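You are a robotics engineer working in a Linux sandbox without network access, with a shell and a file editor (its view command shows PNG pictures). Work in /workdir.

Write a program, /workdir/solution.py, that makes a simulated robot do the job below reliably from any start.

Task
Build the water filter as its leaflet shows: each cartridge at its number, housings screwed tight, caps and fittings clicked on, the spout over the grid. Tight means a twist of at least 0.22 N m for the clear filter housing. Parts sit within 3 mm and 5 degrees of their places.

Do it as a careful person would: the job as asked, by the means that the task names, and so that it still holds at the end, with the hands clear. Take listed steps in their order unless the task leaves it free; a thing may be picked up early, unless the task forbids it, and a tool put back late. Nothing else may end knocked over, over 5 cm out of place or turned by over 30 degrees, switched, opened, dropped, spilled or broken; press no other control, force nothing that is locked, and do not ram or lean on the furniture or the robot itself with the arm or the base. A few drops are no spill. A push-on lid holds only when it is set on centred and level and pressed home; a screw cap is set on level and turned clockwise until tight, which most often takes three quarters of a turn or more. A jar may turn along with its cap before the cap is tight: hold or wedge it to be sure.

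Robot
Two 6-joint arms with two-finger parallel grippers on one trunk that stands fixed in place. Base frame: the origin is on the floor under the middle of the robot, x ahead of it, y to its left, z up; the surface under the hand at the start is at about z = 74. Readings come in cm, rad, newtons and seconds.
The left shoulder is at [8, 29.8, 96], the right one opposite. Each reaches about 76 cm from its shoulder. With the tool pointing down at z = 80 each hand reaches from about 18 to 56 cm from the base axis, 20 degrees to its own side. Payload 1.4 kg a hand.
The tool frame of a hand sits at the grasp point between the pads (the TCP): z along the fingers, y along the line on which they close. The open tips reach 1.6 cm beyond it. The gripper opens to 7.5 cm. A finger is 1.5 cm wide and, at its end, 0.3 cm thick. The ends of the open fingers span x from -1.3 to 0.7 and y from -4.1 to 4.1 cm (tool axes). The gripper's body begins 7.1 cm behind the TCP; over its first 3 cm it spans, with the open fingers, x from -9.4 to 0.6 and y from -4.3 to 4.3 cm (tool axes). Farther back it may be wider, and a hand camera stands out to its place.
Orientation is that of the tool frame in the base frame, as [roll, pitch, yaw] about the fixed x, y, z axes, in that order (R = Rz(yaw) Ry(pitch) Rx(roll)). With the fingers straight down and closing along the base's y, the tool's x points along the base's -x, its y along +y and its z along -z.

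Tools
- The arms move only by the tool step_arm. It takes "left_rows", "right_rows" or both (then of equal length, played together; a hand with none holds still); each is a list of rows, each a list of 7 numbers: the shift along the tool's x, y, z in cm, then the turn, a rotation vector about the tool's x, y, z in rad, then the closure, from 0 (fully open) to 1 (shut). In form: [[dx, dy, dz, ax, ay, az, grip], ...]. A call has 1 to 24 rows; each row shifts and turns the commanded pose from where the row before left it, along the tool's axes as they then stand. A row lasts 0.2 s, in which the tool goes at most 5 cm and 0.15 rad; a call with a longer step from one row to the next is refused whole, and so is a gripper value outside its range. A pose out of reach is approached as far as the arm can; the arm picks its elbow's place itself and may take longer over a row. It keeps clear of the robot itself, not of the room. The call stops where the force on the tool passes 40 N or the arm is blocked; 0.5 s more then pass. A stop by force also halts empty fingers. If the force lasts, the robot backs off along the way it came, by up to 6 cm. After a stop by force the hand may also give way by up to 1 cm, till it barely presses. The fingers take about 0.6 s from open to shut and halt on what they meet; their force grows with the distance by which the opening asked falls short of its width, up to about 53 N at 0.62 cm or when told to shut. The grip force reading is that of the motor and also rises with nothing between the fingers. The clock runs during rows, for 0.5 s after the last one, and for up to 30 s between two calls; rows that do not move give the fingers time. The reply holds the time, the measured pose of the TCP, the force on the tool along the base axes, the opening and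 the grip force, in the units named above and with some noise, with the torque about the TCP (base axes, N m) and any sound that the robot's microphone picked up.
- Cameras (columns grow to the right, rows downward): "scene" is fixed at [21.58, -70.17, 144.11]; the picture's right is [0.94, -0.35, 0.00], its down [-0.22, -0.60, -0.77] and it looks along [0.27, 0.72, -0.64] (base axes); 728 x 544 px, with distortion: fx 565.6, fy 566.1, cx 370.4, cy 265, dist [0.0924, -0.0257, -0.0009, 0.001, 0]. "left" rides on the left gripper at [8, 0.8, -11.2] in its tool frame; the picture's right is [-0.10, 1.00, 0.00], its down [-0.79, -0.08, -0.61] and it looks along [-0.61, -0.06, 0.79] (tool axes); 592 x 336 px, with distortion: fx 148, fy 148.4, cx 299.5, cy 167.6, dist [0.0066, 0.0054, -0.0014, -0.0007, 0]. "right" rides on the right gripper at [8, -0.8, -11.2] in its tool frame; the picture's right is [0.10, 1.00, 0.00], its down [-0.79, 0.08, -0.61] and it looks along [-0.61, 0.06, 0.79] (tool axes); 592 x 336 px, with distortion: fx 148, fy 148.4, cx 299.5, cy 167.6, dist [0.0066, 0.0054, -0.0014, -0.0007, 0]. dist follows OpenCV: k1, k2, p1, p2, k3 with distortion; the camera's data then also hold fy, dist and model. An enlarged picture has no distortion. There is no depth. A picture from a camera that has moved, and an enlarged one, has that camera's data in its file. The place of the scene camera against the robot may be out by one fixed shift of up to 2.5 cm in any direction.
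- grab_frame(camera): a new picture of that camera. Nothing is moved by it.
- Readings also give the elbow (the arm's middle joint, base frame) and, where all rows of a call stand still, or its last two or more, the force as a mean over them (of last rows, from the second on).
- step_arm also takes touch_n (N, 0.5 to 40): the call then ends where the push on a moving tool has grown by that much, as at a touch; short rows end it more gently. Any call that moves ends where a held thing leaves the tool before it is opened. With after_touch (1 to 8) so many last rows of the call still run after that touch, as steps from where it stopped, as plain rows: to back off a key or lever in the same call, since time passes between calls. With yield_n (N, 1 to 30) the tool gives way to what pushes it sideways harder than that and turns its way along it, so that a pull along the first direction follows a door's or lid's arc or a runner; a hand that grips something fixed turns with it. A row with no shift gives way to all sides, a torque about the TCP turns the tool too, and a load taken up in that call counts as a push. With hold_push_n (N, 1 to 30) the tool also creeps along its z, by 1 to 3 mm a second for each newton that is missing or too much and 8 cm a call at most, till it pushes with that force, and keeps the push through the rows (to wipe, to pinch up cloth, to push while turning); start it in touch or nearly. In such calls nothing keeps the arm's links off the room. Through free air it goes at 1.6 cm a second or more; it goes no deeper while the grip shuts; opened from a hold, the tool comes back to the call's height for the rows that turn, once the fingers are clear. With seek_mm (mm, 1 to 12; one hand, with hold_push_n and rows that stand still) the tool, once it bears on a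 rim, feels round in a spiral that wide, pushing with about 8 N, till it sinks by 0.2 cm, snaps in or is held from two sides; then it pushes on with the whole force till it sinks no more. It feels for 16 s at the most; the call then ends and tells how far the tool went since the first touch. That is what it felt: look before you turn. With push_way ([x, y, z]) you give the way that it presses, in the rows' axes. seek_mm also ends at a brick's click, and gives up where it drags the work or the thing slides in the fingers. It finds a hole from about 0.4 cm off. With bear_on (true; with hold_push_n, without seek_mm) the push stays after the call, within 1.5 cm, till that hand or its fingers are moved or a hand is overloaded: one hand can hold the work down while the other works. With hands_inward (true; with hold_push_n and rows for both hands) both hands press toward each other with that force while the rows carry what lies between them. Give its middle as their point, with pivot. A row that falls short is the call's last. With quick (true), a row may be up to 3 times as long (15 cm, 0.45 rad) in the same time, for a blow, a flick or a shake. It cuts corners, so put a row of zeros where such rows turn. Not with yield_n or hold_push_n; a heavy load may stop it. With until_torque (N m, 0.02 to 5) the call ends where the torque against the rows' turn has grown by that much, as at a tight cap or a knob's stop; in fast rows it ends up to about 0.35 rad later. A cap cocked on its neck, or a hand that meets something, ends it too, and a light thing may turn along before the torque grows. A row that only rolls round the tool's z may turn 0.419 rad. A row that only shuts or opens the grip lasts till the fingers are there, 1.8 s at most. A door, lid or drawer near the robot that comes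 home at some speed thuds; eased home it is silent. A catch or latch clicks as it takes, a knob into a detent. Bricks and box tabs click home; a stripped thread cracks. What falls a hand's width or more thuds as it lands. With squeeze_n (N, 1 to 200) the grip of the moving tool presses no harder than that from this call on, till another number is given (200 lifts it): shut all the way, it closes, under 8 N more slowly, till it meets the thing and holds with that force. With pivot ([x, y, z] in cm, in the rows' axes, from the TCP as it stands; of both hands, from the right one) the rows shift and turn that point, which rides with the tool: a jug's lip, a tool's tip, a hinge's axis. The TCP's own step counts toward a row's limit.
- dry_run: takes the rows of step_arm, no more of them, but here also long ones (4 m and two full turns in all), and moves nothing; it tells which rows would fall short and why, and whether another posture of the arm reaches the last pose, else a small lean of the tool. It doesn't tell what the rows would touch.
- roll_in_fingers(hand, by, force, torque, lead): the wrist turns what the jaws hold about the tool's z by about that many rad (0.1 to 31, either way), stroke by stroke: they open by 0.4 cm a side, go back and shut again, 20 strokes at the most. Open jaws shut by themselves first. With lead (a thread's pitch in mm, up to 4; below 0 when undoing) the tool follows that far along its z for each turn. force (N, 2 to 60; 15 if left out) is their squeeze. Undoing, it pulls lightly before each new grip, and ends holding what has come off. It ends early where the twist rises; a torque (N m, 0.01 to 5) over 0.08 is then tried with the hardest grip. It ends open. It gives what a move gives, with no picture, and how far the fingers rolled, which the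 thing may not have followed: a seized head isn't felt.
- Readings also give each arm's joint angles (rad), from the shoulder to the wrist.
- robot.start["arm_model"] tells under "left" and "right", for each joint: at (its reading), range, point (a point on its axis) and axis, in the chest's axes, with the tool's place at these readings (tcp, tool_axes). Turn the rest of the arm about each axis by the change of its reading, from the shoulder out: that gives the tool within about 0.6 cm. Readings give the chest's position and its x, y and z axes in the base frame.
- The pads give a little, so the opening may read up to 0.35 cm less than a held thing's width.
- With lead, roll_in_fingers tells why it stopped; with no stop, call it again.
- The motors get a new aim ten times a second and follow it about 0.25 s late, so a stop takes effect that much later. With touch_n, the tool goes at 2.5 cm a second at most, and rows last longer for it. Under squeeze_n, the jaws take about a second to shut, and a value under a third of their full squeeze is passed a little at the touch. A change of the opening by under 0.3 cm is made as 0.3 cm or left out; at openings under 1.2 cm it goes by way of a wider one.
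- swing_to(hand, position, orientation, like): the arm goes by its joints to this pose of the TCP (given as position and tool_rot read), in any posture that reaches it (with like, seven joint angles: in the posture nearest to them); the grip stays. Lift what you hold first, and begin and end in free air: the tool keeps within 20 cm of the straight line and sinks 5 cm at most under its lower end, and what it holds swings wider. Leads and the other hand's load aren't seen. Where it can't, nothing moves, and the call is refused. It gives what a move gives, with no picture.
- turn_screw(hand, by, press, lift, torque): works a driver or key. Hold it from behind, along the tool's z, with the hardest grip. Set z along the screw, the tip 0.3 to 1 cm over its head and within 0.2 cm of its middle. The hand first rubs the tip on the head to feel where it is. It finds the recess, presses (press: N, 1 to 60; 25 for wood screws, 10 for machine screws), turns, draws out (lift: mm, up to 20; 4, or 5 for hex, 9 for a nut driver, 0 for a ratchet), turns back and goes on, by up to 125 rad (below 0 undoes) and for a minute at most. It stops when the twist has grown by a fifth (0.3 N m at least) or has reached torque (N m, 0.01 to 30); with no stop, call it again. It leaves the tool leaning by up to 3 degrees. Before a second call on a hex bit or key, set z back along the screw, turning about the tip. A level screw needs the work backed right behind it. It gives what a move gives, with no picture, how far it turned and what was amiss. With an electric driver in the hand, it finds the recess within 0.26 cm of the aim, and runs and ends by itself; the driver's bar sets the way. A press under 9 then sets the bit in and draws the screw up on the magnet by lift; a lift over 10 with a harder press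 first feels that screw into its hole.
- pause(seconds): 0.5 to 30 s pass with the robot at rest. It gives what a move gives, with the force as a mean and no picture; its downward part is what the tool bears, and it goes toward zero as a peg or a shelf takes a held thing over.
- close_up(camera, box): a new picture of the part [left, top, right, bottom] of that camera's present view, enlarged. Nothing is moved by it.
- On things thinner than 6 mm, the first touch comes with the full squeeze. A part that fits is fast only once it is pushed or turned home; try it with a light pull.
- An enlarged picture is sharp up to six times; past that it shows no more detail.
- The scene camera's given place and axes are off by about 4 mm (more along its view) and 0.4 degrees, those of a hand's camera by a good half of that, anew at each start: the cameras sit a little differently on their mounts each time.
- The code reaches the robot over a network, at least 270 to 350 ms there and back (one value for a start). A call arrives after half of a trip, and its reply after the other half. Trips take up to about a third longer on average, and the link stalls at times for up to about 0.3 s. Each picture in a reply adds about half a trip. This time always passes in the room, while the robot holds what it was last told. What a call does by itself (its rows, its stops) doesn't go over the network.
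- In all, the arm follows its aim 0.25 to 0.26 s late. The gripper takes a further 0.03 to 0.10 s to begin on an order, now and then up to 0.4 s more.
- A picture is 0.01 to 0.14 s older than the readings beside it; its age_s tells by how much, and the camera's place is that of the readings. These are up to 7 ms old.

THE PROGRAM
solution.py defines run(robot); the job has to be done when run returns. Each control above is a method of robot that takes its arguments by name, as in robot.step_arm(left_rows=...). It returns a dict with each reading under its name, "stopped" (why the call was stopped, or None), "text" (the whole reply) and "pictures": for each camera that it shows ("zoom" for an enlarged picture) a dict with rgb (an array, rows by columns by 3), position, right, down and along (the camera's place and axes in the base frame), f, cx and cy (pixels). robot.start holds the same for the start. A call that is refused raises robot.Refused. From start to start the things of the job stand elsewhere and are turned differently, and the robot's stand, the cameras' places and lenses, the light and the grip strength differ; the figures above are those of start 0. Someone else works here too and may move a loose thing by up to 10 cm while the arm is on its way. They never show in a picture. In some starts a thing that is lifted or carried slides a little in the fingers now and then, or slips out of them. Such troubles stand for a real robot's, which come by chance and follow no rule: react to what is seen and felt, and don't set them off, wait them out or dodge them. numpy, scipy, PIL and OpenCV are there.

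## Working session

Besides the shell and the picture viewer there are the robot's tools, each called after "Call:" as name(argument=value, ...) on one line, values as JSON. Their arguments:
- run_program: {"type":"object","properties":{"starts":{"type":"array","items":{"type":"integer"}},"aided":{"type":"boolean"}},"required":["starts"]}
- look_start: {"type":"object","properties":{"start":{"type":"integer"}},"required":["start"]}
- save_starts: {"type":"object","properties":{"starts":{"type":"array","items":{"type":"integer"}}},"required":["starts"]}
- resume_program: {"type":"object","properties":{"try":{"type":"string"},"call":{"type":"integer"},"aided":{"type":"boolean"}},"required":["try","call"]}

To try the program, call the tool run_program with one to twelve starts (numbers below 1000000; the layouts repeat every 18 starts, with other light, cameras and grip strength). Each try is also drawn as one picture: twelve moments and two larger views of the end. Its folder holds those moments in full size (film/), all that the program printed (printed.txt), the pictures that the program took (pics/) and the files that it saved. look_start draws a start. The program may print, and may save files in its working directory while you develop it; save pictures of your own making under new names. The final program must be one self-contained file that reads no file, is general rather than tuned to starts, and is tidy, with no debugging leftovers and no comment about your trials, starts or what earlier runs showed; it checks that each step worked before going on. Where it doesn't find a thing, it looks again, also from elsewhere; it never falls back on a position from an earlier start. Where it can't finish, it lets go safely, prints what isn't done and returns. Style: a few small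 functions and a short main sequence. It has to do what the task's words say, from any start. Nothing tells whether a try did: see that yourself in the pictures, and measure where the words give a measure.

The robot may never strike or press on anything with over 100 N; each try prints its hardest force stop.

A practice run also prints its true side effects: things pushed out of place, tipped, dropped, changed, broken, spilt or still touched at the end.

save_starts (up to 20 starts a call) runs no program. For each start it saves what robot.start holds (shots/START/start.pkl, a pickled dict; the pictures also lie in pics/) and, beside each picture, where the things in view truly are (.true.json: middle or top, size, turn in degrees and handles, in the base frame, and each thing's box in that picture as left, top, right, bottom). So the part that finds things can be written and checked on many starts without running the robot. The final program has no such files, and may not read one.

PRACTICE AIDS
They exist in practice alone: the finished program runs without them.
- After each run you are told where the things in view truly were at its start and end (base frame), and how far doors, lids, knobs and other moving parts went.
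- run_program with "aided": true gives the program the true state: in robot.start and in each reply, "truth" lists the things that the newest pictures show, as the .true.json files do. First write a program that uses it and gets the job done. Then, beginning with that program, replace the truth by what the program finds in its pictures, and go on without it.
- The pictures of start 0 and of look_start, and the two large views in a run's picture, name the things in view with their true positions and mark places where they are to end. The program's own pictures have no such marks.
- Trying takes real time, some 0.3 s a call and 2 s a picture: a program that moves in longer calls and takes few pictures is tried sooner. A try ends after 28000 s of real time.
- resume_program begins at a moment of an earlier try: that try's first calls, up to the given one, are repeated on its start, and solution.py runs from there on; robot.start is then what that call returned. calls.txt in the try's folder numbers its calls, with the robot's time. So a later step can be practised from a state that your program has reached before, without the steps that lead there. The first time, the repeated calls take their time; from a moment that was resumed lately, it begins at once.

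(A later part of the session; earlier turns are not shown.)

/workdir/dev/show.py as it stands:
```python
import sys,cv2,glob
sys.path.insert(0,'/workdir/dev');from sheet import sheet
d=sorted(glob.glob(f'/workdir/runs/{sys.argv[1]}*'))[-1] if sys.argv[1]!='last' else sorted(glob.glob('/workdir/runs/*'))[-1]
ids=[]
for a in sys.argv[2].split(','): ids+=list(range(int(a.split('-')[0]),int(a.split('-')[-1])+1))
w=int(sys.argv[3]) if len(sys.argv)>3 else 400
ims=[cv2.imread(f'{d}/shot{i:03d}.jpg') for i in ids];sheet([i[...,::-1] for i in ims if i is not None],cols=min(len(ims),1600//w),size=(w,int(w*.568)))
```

```bash
cd /workdir/runs; sed -n '/^== 9 hou/,$p' 027_start0/trace.txt | grep -E "^==|plan|off 0|misfit|SETBACK|down|stroke|turned|sup 0.[0-4]|base by.* n [0-9][0-9] " | cut -c1-140 | grep -v "by scene" | head -90; sed -n '/^\(41[3-9]\|42[0-9]\|43[0-2]\) /p' 027_start17/calls.log | cut -c1-150;  cd ../dev; python show.py 027_start17 288-293,196,197,199,211 400
```

```text
== 9 housing 0 c 429 t 836.0
  plan left 8.36 1.99 station lean 14.0 15.0
  plan left 3.3 1.17  lean 35.0 56.0
  part #240 housing sup 0.48 n 378 d [ 3.1 -1.4  1.1] mm tilt 0.1
  part #244 housing sup 0.48 n 383 d [-0.5 -1.8  1.2] mm tilt 0.3
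   off 0 [ 0.1  -0.16  1.34] [ 0.3 -0.2 -0.3] c 467
   off 0 [-2.35  1.6  -0.02] [-0.1  2.1  0.9] c 473
   down [ 3.37 -3.04  4.26] [  0.1   1.4 -26. ] [-3.4, 1.9, 7.7] c 478
   down [-1.81  1.1   0.34] [  0.1   1.6 -26.1] [-8.7, 5.7, 10.1] c 481
  stroke left 120.0 lean 35.0 10.13
   turned  0 [-2.4, 4.9, 4.7] c 492
   turned  0 [-1.9, 4.8, 4.8] c 500
   turned  0 [-3.2, 3.8, 5.7] c 508
   turned  0 [-2.1, 4.1, 4.8] c 516
   turned  0 [-2.3, 5.4, 5.2] c 524
   turned  0 [-2.4, 5.0, 5.4] c 532
   turned  0 [-2.4, 5.2, 6.3] c 540
   turned  0 [-4.4, 5.5, 5.3] c 548
   turned stopped in row 21 (left hand): the torque grew by the amount asked; the commande 0.8 [0.6, 2.1, 1.4] c 558
  misfit [1.33 2.   0.5 ]
== 10 housing 0 c 562 t 1194.2
  plan left 3.97 1.98  lean 35.0 35.0
   off 0 [ 1.33  0.46 -2.48] [ 0.  -0.7 -2.5] c 582
  part #297 housing sup 0.49 n 342 d [ 1.9 -1.5 -0.5] mm tilt 0.9
   off 0 [-0.84  0.52  0.26] [ 0.2 -1.  -0.1] c 591
   down [-0.78  0.51 -0.71] [  1.8  -0.4 164.1] [0.6, -0.9, 5.2] c 596
  part #305 housing sup 0.46 n 375 d [-1.2  0.2  1.2] mm tilt 0.7
  stroke left 120.0 lean 42.0 10.1
   turned  0 [-3.1, 5.6, 5.4] c 609
   turned  0 [-2.8, 4.9, 4.7] c 617
   turned  0 [-3.0, 4.8, 5.3] c 625
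   turned  0 [-2.3, 6.2, 3.9] c 633
   turned  0 [-2.5, 4.2, 6.3] c 641
   turned stopped in row 20 (left hand): the torque grew by the amount asked; the commande 0.09 [6.1, -0.4, 3.9] c 652
   turned  0 [-1.8, 5.0, 5.3] c 660
   turned  0 [-3.2, 5.3, 3.6] c 668
   turned  0 [-2.8, 4.5, 5.1] c 676
   turned stopped in row 17 (left hand): the torque grew by the amount asked; the commande 0.71 [1.6, 1.6, 2.2] c 686
  misfit [1.39 1.54 0.37]
== 11 housing 0 c 690 t 1511.8
  plan left 4.5 2.16  lean 49.0 49.0
  base by left #325  sup 0.97 n 28 d [1.4 0.1 0.6] mm tilt 0.0
  base by left #326  sup 0.97 n 28 d [1.3 0.  0.6] mm tilt 0.0
!! SETBACK the base is not seen where it should be c 704
== 11 housing 1 c 714 t 1571.1
  plan left 4.71 2.37  lean 50.0 49.0
  base by left #332  sup 0.96 n 27 d [3.5 5.4 1.4] mm tilt 0.0
  base by left #333  sup 0.96 n 27 d [3.4 5.7 1.8] mm tilt 0.0
!! SETBACK the base is not seen where it should be c 729
== 11 housing 2 c 739 t 1634.4
  plan left 4.93 2.59  lean 49.0 49.0
  base by left #339  sup 0.95 n 22 d [3.8 5.6 1.5] mm tilt 0.0
  base by left #340  sup 0.95 n 22 d [3.8 5.9 1.8] mm tilt 0.0
!! SETBACK the base is not seen where it should be c 754
== 11 housing 3 c 764 t 1703.2
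  inspect #342 housing sup 0.49 n 301 ov 0.48 d [-2.7 -3.3  2.6] mm tilt 1.6
  plan left 4.54 2.2  lean 50.0 49.0
  base by left #346  sup 0.82 n 30 d [2.9 4.7 1.5] mm tilt 0.0
  part #348 housing sup 0.46 n 409 d [ 3.1 -5.7 -0.3] mm tilt 1.5
  base by left #350  sup 0.58 n 96 d [-2.2 -2.3 -2.8] mm tilt 0.0
  part #352 housing sup 0.44 n 379 d [ 1.3 -0.9  1.4] mm tilt 0.6
   off 0 [ 1.64 -4.78  9.45] [-0.4 -0.4 -4.9] c 782
  part #356 housing sup 0.47 n 392 d [-2.2 -0.3  2. ] mm tilt 1.6
   off 0 [-0.62 -0.91  2.42] [-1.6  0.4  3. ] c 787
  part #360 housing sup 0.48 n 355 d [ 2.1 -0.7 -0.3] mm tilt 1.5
  part #364 housing sup 0.48 n 349 d [ 1.8 -2.7  2.1] mm tilt 2.0
   off 0 [-2.43 -1.3   3.78] [-0.   1.8  2.1] c 797
   off 0 [-0.25  1.32  0.91] [-0.7  0.  -0.9] c 801
   down [-0.82 -0.45 -0.22] [ -0.1   0.4 121.7] [-1.8, 1.0, 2.3] c 807
  part #376 housing sup 0.45 n 376 d [ 1.2  0.8 -0.4] mm tilt 0.8
  stroke right 135.0 lean 56.0 10.02
   turned  0 [-5.5, -2.0, 3.8] c 823
   turned stopped in row 23 (right hand): the torque grew by the amount asked; the command 0.09 [1.4, 4.6, 3.5] c 834
   turned  0 [-8.1, 1.0, 5.8] c 842
   turned  0 [-7.6, 1.1, 6.5] c 850
   turned  0 [-2.4, 3.9, 5.1] c 858
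   turned  0 [-6.0, 0.4, 4.5] c 866
   turned  0 [-7.6, 1.3, 5.9] c 874
   turned  0 [-9.8, 0.6, 5.4] c 882
   turned  0 [-8.1, 0.1, 5.1] c 890
   turned  0 [-5.8, 0.3, 5.8] c 898
   turned stopped in row 18 (right hand): the torque grew by the amount asked; the command 0.37 [0.1, 3.6, 2.8] c 909
   turned stopped in row 4 (right hand): the torque grew by the amount asked; the commande 0.22 [-5.1, 0.4, 0.3] c 919
!! SETBACK it does not get tight c 922
== 11 housing 4 c 928 t 2136.9
  plan right 4.41 2.39  lean 35.0 35.0
!! SETBACK it did not come free c 937
== 11 housing 5 c 944 t 2176.4
  plan right 4.27 2.28  lean 42.0 42.0
!! SETBACK it did not come free c 952
416 862.5 step_arm left rows 1 {'squeeze_n': 200} p [46.8, 2.23, 92.28] F [0.0, 0.0, -1.7] w 6.99 None | 
417 867.5 step_arm left rows 21 {} p [45.98, 0.94, 92.52] F [3.4, -3.2, 1.0] w 6.99 None | 
419 871.3 step_arm left rows 4 {'touch_n': 18} p [47.25, 0.98, 89.1] F [0.2, 0.3, 1.0] w 6.99 None | 
420 872.6 step_arm left rows 2 {'touch_n': 18} p [47.39, 0.96, 88.97] F [-3.0, 3.3, -0.8] w 6.99 None | 
421 874.5 step_arm left rows 1 {'squeeze_n': 25} p [47.36, 0.97, 88.93] F [-4.6, 3.4, -0.3] w 5.69 None | 
422 880.5 step_arm left rows 21 {'until_torque': 0.3, 'hold_push_n': 5} p [46.95, 1.22, 88.63] F [-1.8, 2.1, 6.7] w 5.69 None | 
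423 885.6 step_arm left rows 21 {'until_torque': 0.3, 'hold_push_n': 5} p [47.24, 1.62, 89.05] F [-2.4, 7.2, 6.3] w 5.69 None | 
424 886.9 step_arm left rows 1 {'squeeze_n': 200} p [46.97, 0.99, 88.96] F [-2.6, 1.7, 0.3] w 7.1 None | 
425 890.8 step_arm left rows 15 {} p [47.34, 0.63, 88.61] F [-0.7, 0.6, -0.8] w 7.1 None | 
426 894.7 step_arm left rows 15 {} p [47.31, 0.76, 89.13] F [-2.8, 4.5, -0.6] w 7.1 None | 
428 897.6 step_arm left rows 4 {'touch_n': 18} p [47.45, 1.01, 88.52] F [-4.0, 4.7, -1.0] w 7.1 None | 
429 899.5 step_arm left rows 1 {'squeeze_n': 25} p [47.51, 1.1, 88.62] F [-0.8, 0.6, 1.1] w 5.71 None | 
430 905.4 step_arm left rows 21 {'until_torque': 0.3, 'hold_push_n': 5} p [47.1, 1.2, 88.23] F [-2.0, 0.8, 7.3] w 5.71 None | 
431 910.7 step_arm left rows 21 {'until_torque': 0.3, 'hold_push_n': 5} p [47.19, 1.54, 88.6] F [-2.6, 6.2, 5.2] w 5.69 None | 
432 912.0 step_arm left rows 1 {'squeeze_n': 200} p [46.85, 1.22, 88.44] F [0.2, -0.1, 0.9] w 7.1 None | 
```

View /workdir/pics/a.png

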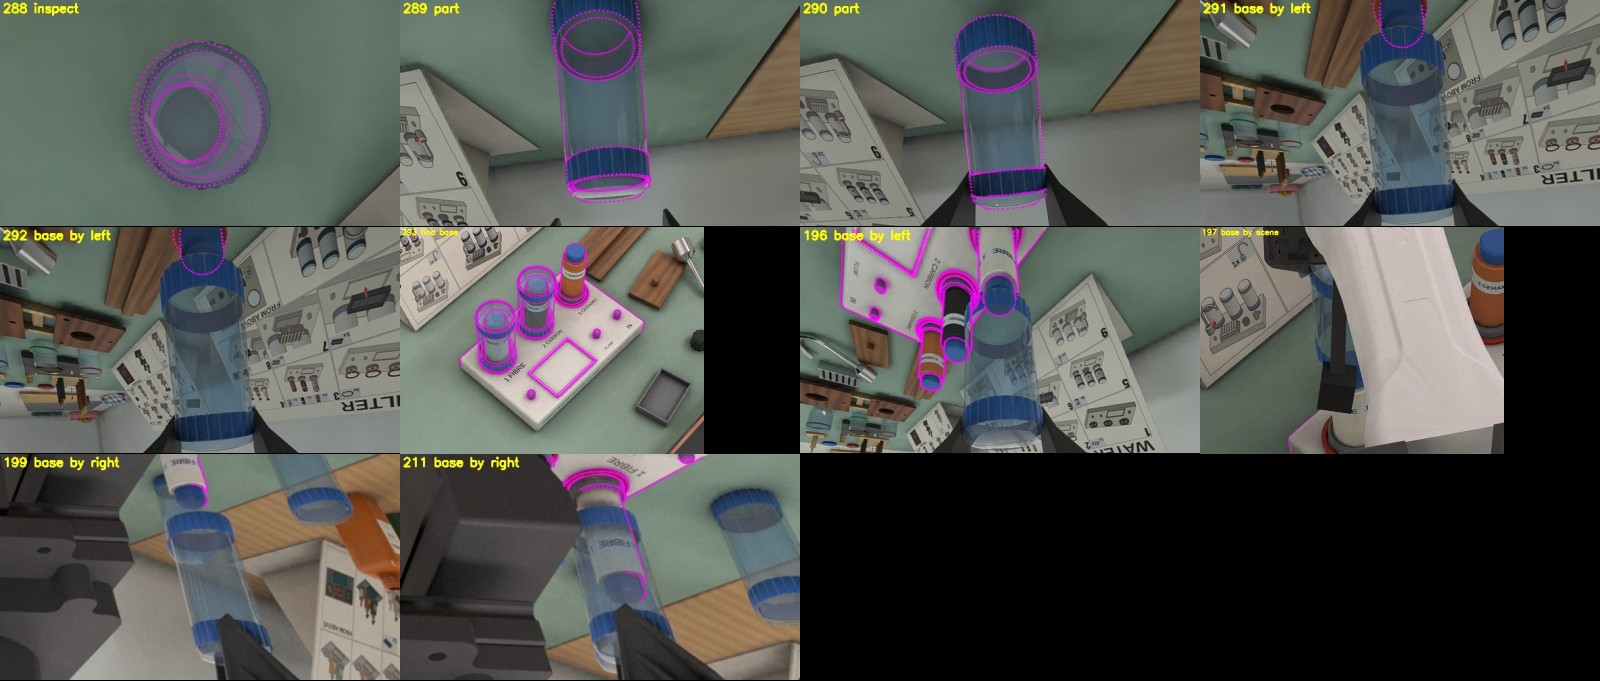

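```bash
cd /workdir; wc -l src/*.py; ls runs | tail -12
```

```text
  140 src/a_geometry.py
  145 src/b_shapes.py
  119 src/c_parts.py
  145 src/d_vision.py
  250 src/e_arm.py
  106 src/f_finding.py
  105 src/g_calibration.py
  186 src/h_planning.py
   57 src/i_job.py
  174 src/j_bench.py
  181 src/k_handling.py
   74 src/l_main.py
 1682 total
024_start17
025_start17
026_start0
026_start17
026_start2
026_start5
027_start0
027_start17
027_start2
027_start5
028_start0
029_start0
```

```bash
cd /workdir/src; cat i_job.py j_bench.py
```

```text
# ---------------------------------------------------------------- the job

def round_pinches(*levels, turns=(0,)):
    return [((0, 0, height), turn, width, cost) for height, width, cost in levels for turn in turns]


PINCHES = {  # the point between the pads, the turn of the closing line about z, the width and a cost
    RING: [((0, 2.7, .3), turn, .5, 0) for turn in (0, PI)],
    **{kind: round_pinches((8.2, 3.8, 0), (6.5, 3.8, .3)) for kind in CARTRIDGES},
    CAP: round_pinches((.85, 3, 0)),
    HOUSING: round_pinches((9.8, 5.76, 0), (7.8, 5.6, .5), (5.8, 5.6, 1)),
    DISH: [((0, y, 1.1), PI / 2, 5.55, abs(y) / 4) for y in (-2, 0, 2)]
    + [((0, y, 1.1), 0, .22, 1.5) for y in (-4.14, 4.14)],
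    GRID: [((0, y, 1.9), PI / 2, 4.7, abs(y) / 4) for y in (-2, 0, 2)],
    KNOB: round_pinches((1.4, 3, 0)),
    ELBOW: [((0, -.62, 2.12), turn + off, 3.44, .3) for turn in (0, PI) for off in (-.2, 0, .2)]
    + round_pinches((1.9, 2.2, 0), turns=(PI / 2, -PI / 2)) + round_pinches((.8, 2.2, .5), turns=circle(12)),
    SPOUT: round_pinches((1.6, 3.26, 0), (4.6, .96, 1), (7, .96, 1.5), turns=circle(24))}
SURROUNDINGS = Shape(Solid('black', block(70, 20, -BASE_HEIGHT, 6, (0, -54.5, 0))),
                     Solid('black', block(70, 20, -BASE_HEIGHT, 16, (0, 59, 0))))
STOCK = [LEAFLET, CARTRIDGES[2], RING_RACK, SPOUT_RACK, *[CAP] * 3, *[HOUSING] * 3, CARTRIDGES[1], CARTRIDGES[0],
         GRID, DISH, KNOB, SPOUT, ELBOW, *[RING] * 3]  # all loose things, those that are easily found first


class Step:
    """A step of the leaflet: a part and its seat on the base.

    heights: where it is lined up on its way down; drop: how far over the seat it is let go; proud: how high it may
    stand before it is made fast; fastening: 'tamp', 'click', 'screw' or None.
    """

    def __init__(self, kind, at, heights, drop=0., proud=.2, fastening=None):
        self.kind, self.seat, self.heights, self.drop = kind, pose(at), heights, drop
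        self.proud, self.fastening = proud, fastening


STEPS = [*[Step(RING, neck, [0], 2.25, 1.65, 'tamp') for neck in NECKS],
         *[Step(kind, neck, [3.4], proud=.3) for kind, neck in zip(CARTRIDGES, NECKS)],
         *[Step(CAP, (x, y, 9.6), [1.15], proud=.4, fastening='click') for x, y, _ in NECKS],
         *[Step(HOUSING, (x, y, .57), [10.2, .7], .8, 1.1, 'screw') for x, y, _ in NECKS],
         Step(DISH, DISH_FRAME, [.8]), Step(GRID, (*DISH_FRAME[:2], .24), [1.75], proud=.3),
         *[Step(kind, stub, [1.8], proud=.7, fastening='click')
           for kind, stub in ((ELBOW, ELBOW_STUB), (KNOB, KNOB_STUB), (SPOUT, SPOUT_STUB))]]


def stations(kind, base, bodies):
    """Some free places where a thing may be set down to be taken anew."""
    spots = base @ pose([(x, y, -BASE_HEIGHT) for x in range(-21, 12, 4) for y in range(-36, 37, 4)])
    spots = spots[gaps(spots[:, None, :3, 3] + 4 * UP, 0, bodies) > 2.9]
    rests = kind.rests[kind is SPOUT:]
    frames = (spots[:, None, None] @ spin('z', circle(12))[:, None] @ rests).reshape(-1, 4, 4)
    frames = RANDOM.permutation(frames)[:1000]
    frames = list(frames[gaps(apply(frames, kind.skin), 0, bodies, -np.inf) > 2][:80])
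    upright = {ELBOW: (-6.8, -7.8, 0), SPOUT: SPOUT_STUB}
    if kind in upright:
        frames += list(base @ pose(upright[kind]) @ spin('z', circle(12) + RANDOM.random()))
    return frames
# ---------------------------------------------------------------- knowing where things are

class Part(Body):
    """A loose thing; sure tells whether it has been seen from close by where it is now."""
    sure = False


class Bench:
    """The arms and cameras, the base with all that is built onto it, and the loose things."""

    def __init__(self, robot):
        self.arms, self.scene = [Arm(robot, 'left'), Arm(robot, 'right')], SceneCamera(robot)
        self.arm, self.base, self.loose, self.stock = self.arms[0], None, [], list(STOCK)

    def set_up(self):
        """Calibrates the arms and the scene camera on the base, and finds all loose things."""
        self.base = Body(BASE, calibrate(self.arms))
        for arm in self.arms:
            arm.parked = min(map(arm.aside, (.6, .9, 1.2, 1.5)), key=lambda tool: self.shade(arm, tool))
            arm.follow([arm.solve(arm.parked)])
        seen = find_base(self.scene, SCENE_VIEW, self.base, 2, self.limbs())
        if seen is not None:
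            self.scene.camera = self.base.frame @ inv(seen) @ self.scene.camera
        self.take_stock()

    def shade(self, arm, tool):
        """The share of the base that an arm at this pose hides from the scene camera."""
        points, eye = apply(self.base.frame, BASE.skin), self.scene.camera[:3, 3]
        return np.any([body.hides(points, eye, 1.5) for body in arm.limbs(arm.solve(tool))], 0).mean()

    def limbs(self, without=None):
        return [body for arm in self.arms if arm is not without for body in (*arm.hand()[:2], *arm.limbs(arm.joints))]

    def bodies(self, without=None):
        return [self.base, *(part for part in self.loose if part is not without)]

    def obstacles(self, without=None):
        return [*self.bodies(without), Body(SURROUNDINGS, self.base.frame)]

    def use(self, arm):
        """Makes this the working arm; the other one gets out of its way."""
        if arm is not self.arm:
            self.move(self.arm.parked)
        self.arm = arm

    def move(self, tool, speed=1.):
        travel(self.arm, tool, self.obstacles(self.arm.part), speed)

    def take_stock(self, ghosts=()):
        """Finds all loose things in pictures of the whole table; ghosts are things that were not really there."""
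        views = []
        for arm in sorted(self.arms, key=lambda arm: arm is not self.arm):
            self.use(arm)
            for x, y in ((6, -6), (-14, -6), (-14, 12), (8, 14), (10, 30), (-2, 40), (-16, 32)):
                self.move(arm.overlook(*self.base.frame[:2, 3] + (x, y * arm.side) + RANDOM.uniform(-2, 2, 2)))
                views.append(arm.picture(TABLE_VIEW))
        self.loose = list(map(Part, self.stock, find_all(self.stock, views, self.base, ghosts)))

    def track_base(self):
        """Notices when the base has been moved."""
        seen = find_base(self.scene, SCENE_VIEW, self.base, 10, self.limbs() + self.loose)
        if seen is not None and abs(seen[2, 3] - self.base.frame[2, 3]) < 2:
            self.base.frame = level(seen, TABLE + BASE_HEIGHT)

    def attach(self, part, seat):
        """Makes a finished part a piece of the base's shape."""
        local = seat if len(part.shape.twins) > 2 else level(inv(self.base.frame) @ part.frame, seat[2, 3])
        self.base.shape = Shape(*self.base.shape.solids, *(solid.moved(local) for solid in part.shape.solids))
        self.loose.remove(part)
        self.stock.remove(part.shape)


def inspect(bench, part):
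    """Finds a part near where it was last seen, from two close views; tells whether it is there."""
    bench.use(min(bench.arms, key=lambda arm: abs(part.middle[1] - 30 * arm.side) - 8 * (arm is bench.arm)))
    for _ in range(2):
        views, middle = [], part.middle
        for tool in viewpoints(bench.arm, middle, bench.obstacles(part), 2):
            bench.move(tool)
            views.append(bench.arm.zoom(apply(part.frame, part.shape.skin), 2.5))
        fit = find(part.shape, views, bench.bodies(part), middle[:2], part.shape.radius + 2.5)
        trace('inspect', fit, views, part.shape, part.frame)  # dev
        part.sure = fit.support > .3 and fit.overlap > .25
        part.frame = fit.frame if part.sure else part.frame
        if norm(part.middle - middle) < 2:
            break
    return part.sure


def refine(views, part, about, shift, turn):
    """Corrects a part's pose, which may be off by about this shift, and this turn about a frame."""
    spread = doubt(inv(part.frame) @ about, shift, turn)
    fits = [locate(views, part.shape, part.frame, spread)]
    if fits[0].support < .65:
        fits.append(locate(views, part.shape, part.frame, 3 * spread))
    fit = max(fits, key=lambda fit: fit.support * fit.found)
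    trace('part', fit, views, part.shape, part.frame)  # dev
    part.sure = fit.support > .35
    if not part.sure:
        raise Setback('it is not seen where it should be')
    part.frame = fit.frame


def glance(bench, part):
    """Corrects the pose of a part that is in or near the hand, by that hand's camera."""
    arm = bench.arm
    arm.update_part()
    view = arm.zoom(apply(part.frame, part.shape.skin), 1.5, bench.bodies(part))
    if arm.part:
        refine([view], part, arm.tool, .15, .06)
    else:
        refine([view], part, pose(part.middle), .35, (part.shape.wobble, part.shape.wobble, .04))
    arm.update_load()


def sight(bench, camera, part):
    """A view of a part near the base, and the pose in which it shows the base; None where it shows no base."""
    base, foot = bench.base, part.frame[:3, 3]
    blockers = bench.bodies(part)[1:] + bench.limbs(camera)
    around = block(9, 9, -np.clip(foot[2] - base.frame[2, 3], 0, 5), 0, foot)
    view = camera.zoom(np.vstack([apply(part.frame, part.shape.skin), around]), 0, blockers)
    for shift in (.35, 1.2):
        spread = doubt(inv(base.frame) @ pose(foot), shift, (.002, .002, shift / 20))
        fit = locate([view.among([part])], base.shape, base.frame, spread)
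        trace(f'base by {camera.name}', fit, [view], base.shape, base.frame)  # dev
        if fit.support > .45 and fit.found > 30:
            return view.among([Body(base.shape, fit.frame)]), fit.frame
    return None, None


def observe(bench, part):
    """Corrects the poses of the base and of a part near it, by the hand's camera and a second one."""
    arm, base = bench.arm, bench.base
    arm.update_part()
    view, seen = sight(bench, arm, part)
    if view is None:
        raise Setback('the base is not seen where it should be')
    if not arm.part:
        part.frame = level(seen, seen[2, 3]) @ inv(base.frame) @ part.frame
    base.frame, views = level(seen, seen[2, 3]), [view]
    for camera in (bench.scene, *(other for other in bench.arms if other is not arm)):
        with suppress(Setback):
            view, other = sight(bench, camera, part)
            if view and len(view.outline(part.shape, part.frame)[0]) >= 15:
                view.camera = seen @ inv(other) @ view.camera
                views.append(view)
                break
    refine(views, part, arm.tool if arm.part else part.frame, .15, .04)
    arm.update_load()


def misfit(bench, part, step):
    """How far a part is from its seat: sideways, in the height of its foot, and by what angle."""
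    twists = log(inv(bench.base.frame @ step.seat @ step.kind.twins) @ part.frame)
    twist = twists[abs(twists[:, 5]).argmin()]
    lean = norm(twist[3:5])
    return norm(twist[:2]), abs(twist[2]) + lean * step.kind.high[0], max(lean, abs(twist[5]) * (len(twists) < 3))


def is_seated(bench, part, step):
    """Whether a part is down on its seat, though maybe not yet fast."""
    return np.less(misfit(bench, part, step), (.35, step.proud + .05, .35)).all()


def is_home(bench, part, step):
    say('  misfit', np.array(misfit(bench, part, step)) * (10, 10, 57.3))  # dev
    return np.less(misfit(bench, part, step), (.25, .22, .07)).all()


def check(bench, part, step):
    """Looks at a part that should be on its seat; tells whether it is."""
    part.frame = raised(level(part.frame, 0), (bench.base.frame @ step.seat)[2, 3])
    observe(bench, part)
    return is_home(bench, part, step)
```

```bash
cd /workdir/src; cat k_handling.py l_main.py
```

```text
# ---------------------------------------------------------------- handling

def approach(bench, part, hold):
    """Brings the open fingers round a part."""
    arm = hold.arm
    bench.use(arm)
    arm.grip(hold.width + SLACK)
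    bench.move(backed(part.frame @ hold.grasp))
    glance(bench, part)
    arm.reach(part.frame @ hold.grasp, touch_n=18)
    say('   at', log(inv(part.frame @ hold.grasp) @ arm.tool)[:3] * 10, (arm.reply['stopped'] or '')[:70])  # dev
    if arm.miss(part.frame @ hold.grasp) > .7:
        raise Setback('the fingers did not get round it')


def grasp(arm, part, width, squeeze=200):
    arm.grip(0, min(squeeze, 30) if part.shape is RING else squeeze)
    say('   grasp', arm.opening, width)  # dev
    if not max(width - .45, width / 2) < arm.opening < width + .4:
        part.sure = False
        raise Setback('the fingers did not close on it')
    arm.part, arm.width, arm.origin = part, width, arm.tool
    arm.update_load()


def let_go(arm):
    """Opens the fingers and backs them off."""
    arm.update_part()
    wanted = min(arm.opening + SLACK, FULL_OPENING)
    arm.part = None
    arm.grip(wanted)
    if arm.opening < wanted - .4:
        arm.line(raised(arm.tool, 1.5), .3, touch_n=12)
        arm.grip(wanted)
    arm.line(backed(arm.tool), touch_n=18)


def put_down(bench, tool):
    """Sets the load down with the tool at about this pose."""
    arm, part = bench.arm, bench.arm.part
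    bench.move(raised(tool, 2.5), .8)
    arm.line(raised(tool, -.5), .3, touch_n=9)
    let_go(arm)
    part.sure = False


def best_turn(bench, frame, lift, inertia):
    """The turn of the load at this pose that is easiest for the arm."""
    arm = bench.arm
    frames = frame @ arm.part.shape.twins
    tools = frames @ inv(arm.load)
    costs = tool_costs(arm, tools, arm.width - .4, bench.obstacles(arm.part), lift)
    return frames[cheapest(costs + inertia * norm(arm.solve(tools) - arm.joints, axis=1))]


def line_up(bench, place, height):
    """Brings the load upright and centred to a height over a place on the base."""
    arm, part = bench.arm, bench.arm.part
    for attempt, rise in enumerate((2, 0, 0, 0, 0, 0)):
        goal = best_turn(bench, bench.base.frame @ place, height + 2, 2 if attempt else .2)
        tool = raised(goal, height + rise) @ inv(arm.load)
        if arm.miss(raised(tool, (arm.tool - tool)[2, 3])) > 1.5:
            bench.move(tool, .8)
        elif arm.reach(tool, touch_n=16):
            raise Setback('it has met something')
        local = inv(bench.base.frame) @ goal
        observe(bench, part)
        off = log(inv(raised(bench.base.frame @ local, height)) @ part.frame)
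        say('   off', rise, off[:3] * 10, np.degrees(off[3:]).round(1), 'c', arm.robot.n)  # dev
        askew = max(norm(off[3:5]) / 2, abs(off[5]) * (len(part.shape.twins) < 3))
        if rise == 0 and max(norm(off[:2]) / .3, abs(off[2]) / .3, askew / .022) < .9 + attempt / 6:
            return arm.centre((bench.base.frame @ local)[:3, 3])
    raise Setback('it can\'t be lined up')


def set_on(bench, place, step):
    """Lines the load up over a place on the base and lowers it; tells whether it got down there."""
    arm, part = bench.arm, bench.arm.part
    for height in step.heights:
        line_up(bench, place, height)
    if step.kind is RING:
        return True
    arm.update_part()
    arm.line(raised(arm.tool, (bench.base.frame @ place - part.frame)[2, 3] - .3), .3, touch_n=10)
    for feel in (False, True):
        if feel:
            arm.seek()
        observe(bench, part)
        off = log(inv(bench.base.frame @ place) @ part.frame)
        say('   down', off[:3] * 10, np.degrees(off[3:]).round(1), arm.reply[arm.name + '_ft_force'], 'c', arm.robot.n)  # dev
        if off[2] < step.proud - step.drop:
            return True
    arm.line(raised(arm.tool, step.heights[-1] + 1))
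    return False


def carry(bench, part, step, whim):
    """Takes a part to its seat, where it ends held; or to a station, from where it can be taken better."""
    obstacles, place = bench.obstacles(part), raised(step.seat, step.drop)
    hold, station = plan_carry(bench.arms, part, bench.base.frame @ place, step.heights[0] + 2, obstacles,
                               lambda: stations(part.shape, bench.base.frame, obstacles), whim)
    approach(bench, part, hold)
    grasp(hold.arm, part, hold.width)
    if hold.arm.line(raised(hold.arm.tool, 3), touch_n=18):
        raise Setback('it did not come free')
    glance(bench, part)
    if station is not None and (abs(inv(bench.base.frame) @ station)[:2, 3] > (8.6, 13)).any():
        return put_down(bench, best_turn(bench, station, 3, .2) @ inv(hold.arm.load))
    place = place if station is None else inv(bench.base.frame) @ station
    if step.kind is RING:
        place = raised(step.seat, NECK_HEIGHT + .3 - apply(inv(hold.arm.load), FINGERTIP)[:, 2].min())
    if not any(set_on(bench, place, step) for _ in range(3)):
        raise Setback('it does not go in')
    if station is not None:
        let_go(hold.arm)
        observe(bench, part)


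def tamp(bench, part, step):
    """Lets a ring fall over its neck; where it hangs on that, presses it down with a fingertip on either side."""
    if bench.arm.part:
        let_go(bench.arm)
        if check(bench, part, step) or not is_seated(bench, part, step):
            return
    tips = step.seat @ pose(.6 * UP) @ spin('z', circle(24))[:, None] @ spin('y', PI + np.linspace(-1, 1, 15))
    tips, opening = tips.reshape(-1, 4, 4) @ pose(-np.mean(FINGERTIP, 0)), 5.3
    side, index = cheapest(np.array([tool_costs(arm, bench.base.frame @ tips, opening + .4 - SLACK, bench.obstacles(part), 3)
                                     + (arm is not bench.arm) for arm in bench.arms]))
    arm, tip = bench.arms[side], tips[index]
    bench.use(arm)
    arm.grip(opening)
    bench.move(raised(bench.base.frame @ tip, 3))
    observe(bench, part)
    arm.reach(raised(bench.base.frame @ tip, 2), touch_n=16)
    for _ in range(2):
        arm.line(bench.base.frame @ tip, .3, touch_n=10)
        say('   tamp', log(inv(bench.base.frame @ tip) @ arm.tool)[:3] * 10, arm.reply[arm.name + '_ft_force'], arm.reply['stopped'])  # dev
    arm.line(raised(arm.tool, 4))


def click(bench, part, step):
    """Turns a part on its seat the right way and presses it home."""
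    if not bench.arm.part:
        hold = plan_hold(bench.arms, part, bench.obstacles(part))
        approach(bench, part, hold)
        grasp(hold.arm, part, hold.width)
        observe(bench, part)
    arm = bench.arm
    askew = log(inv(bench.base.frame @ step.seat) @ part.frame)[5]
    if len(part.shape.twins) == 1 and abs(askew) > .025:
        arm.line(part.frame @ spin('z', -askew) @ inv(arm.load), .3, touch_n=15)
    if arm.push(30) < 20:
        raise Setback('it was not pressed home')
    let_go(arm)


def screw(bench, part, step):
    """Screws a housing on, stroke by stroke, until it bears well over the twist asked for."""
    if bench.arm.part:
        let_go(bench.arm)
        observe(bench, part)
    part.frame = level(part.frame, part.frame[2, 3])
    hold, angle = plan_stroke(bench.arms, part, bench.obstacles(part))
    arm, turns = hold.arm, spin('z', np.linspace(0, -angle, 13)) @ hold.grasp
    say('  stroke', arm.name, np.degrees(angle), 'lean', np.degrees(np.arccos(-hold.grasp[2, 2])), hold.grasp[2, 3])  # dev
    approach(bench, part, hold)
    for _ in range(int(24 / angle) + 2):
        grasp(arm, part, hold.width, 25)
        stopped = arm.follow(arm.solve(part.frame @ turns[1:]), .7, until_torque=.3, **arm.bearing(5))
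        torque = arm.twist(part.frame, .09) if stopped else 0
        say('   turned', (stopped or '')[:80], torque, arm.reply[arm.name + '_ft_force'], 'c', arm.robot.n)  # dev
        if torque > .4:
            return let_go(arm)
        arm.part, reached = None, np.argmin([arm.miss(tool) for tool in part.frame @ turns])
        arm.grip(hold.width + SLACK)
        arm.follow(arm.solve(part.frame @ turns[reached::-1]))
        glance(bench, part)
        part.frame = level(part.frame, part.frame[2, 3])
        if arm.miss(part.frame @ hold.grasp) > .3:
            arm.line(part.frame @ hold.grasp, touch_n=18)
    raise Setback('it does not get tight')
# ---------------------------------------------------------------- the sequence

def choose_part(bench, step, attempt):
    """The loose part to use for a step, seen from close by."""
    seat, ghosts = (bench.base.frame @ step.seat)[:3, 3], []
    for _ in range(4):
        parts = sorted((part for part in bench.loose if part.shape is step.kind), key=lambda p: norm(p.frame[:3, 3] - seat))
        part = parts[0 if norm(parts[0].frame[:3, 3] - seat) < 6 else attempt % len(parts)]
        if part.sure or inspect(bench, part):
            return part
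        bench.take_stock(ghosts)
        ghosts.append(part)
    raise Setback('it is not found')


def fit_part(bench, part, step, attempt):
    """Brings a part to its seat, makes it fast and checks it."""
    for _ in range(5):
        if bench.arm.part or (step.fastening and is_seated(bench, part, step)):
            break
        if not (part.sure or inspect(bench, part)):
            raise Setback('it is not where it was left')
        carry(bench, part, step, attempt / 2)
    else:
        raise Setback('it does not get to its seat')
    {'tamp': tamp, 'click': click, 'screw': screw, None: lambda *_: let_go(bench.arm)}[step.fastening](bench, part, step)
    if not check(bench, part, step):
        raise Setback('it does not sit right')


def recover(bench, step):
    """Gets the hand empty and clear after a setback."""
    arm, part = bench.arm, bench.arm.part
    arm.update_part()
    if part and arm.opening < max(arm.width - .6, arm.width / 2):
        arm.part, part.sure = None, False
    if arm.part and (step.kind is RING or not is_seated(bench, part, step)):
        with suppress(Setback):
            put_down(bench, arm.origin)
    with suppress(Setback):
        let_go(arm)
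    with suppress(Setback):
        bench.move(arm.parked)
        bench.track_base()


def do_step(bench, step):
    """Does a step, trying again after setbacks; tells whether it is done."""
    for attempt in range(7):
        say('==', STEPS.index(step), step.kind.name, attempt, 'c', bench.arm.robot.n, 't', bench.arm.robot.t); checkpoint(bench, step, attempt)  # dev
        try:
            part = choose_part(bench, step, attempt)
            fit_part(bench, part, step, attempt)
            bench.attach(part, step.seat)
            return True
        except (Setback, bench.arm.robot.Refused) as trouble:
            print(f'{step.kind.name}: {trouble}')
            say('!! SETBACK', trouble, 'c', bench.arm.robot.n)  # dev
            recover(bench, step)
    return False


def run(robot):
    robot = Logged(robot)  # dev
    bench, left = Bench(robot), list(STEPS)
    try:
        bench.set_up() if not resumed(bench, left) else 0  # dev
        # final: bench.set_up()
        while left and do_step(bench, left[0]):
            left.pop(0)
        bench.move(bench.arm.parked)
    except (Setback, robot.Refused) as trouble:
        print(trouble)
    print('Not done: ' + ', '.join(step.kind.name for step in left) if left else 'The water filter is built.')
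```

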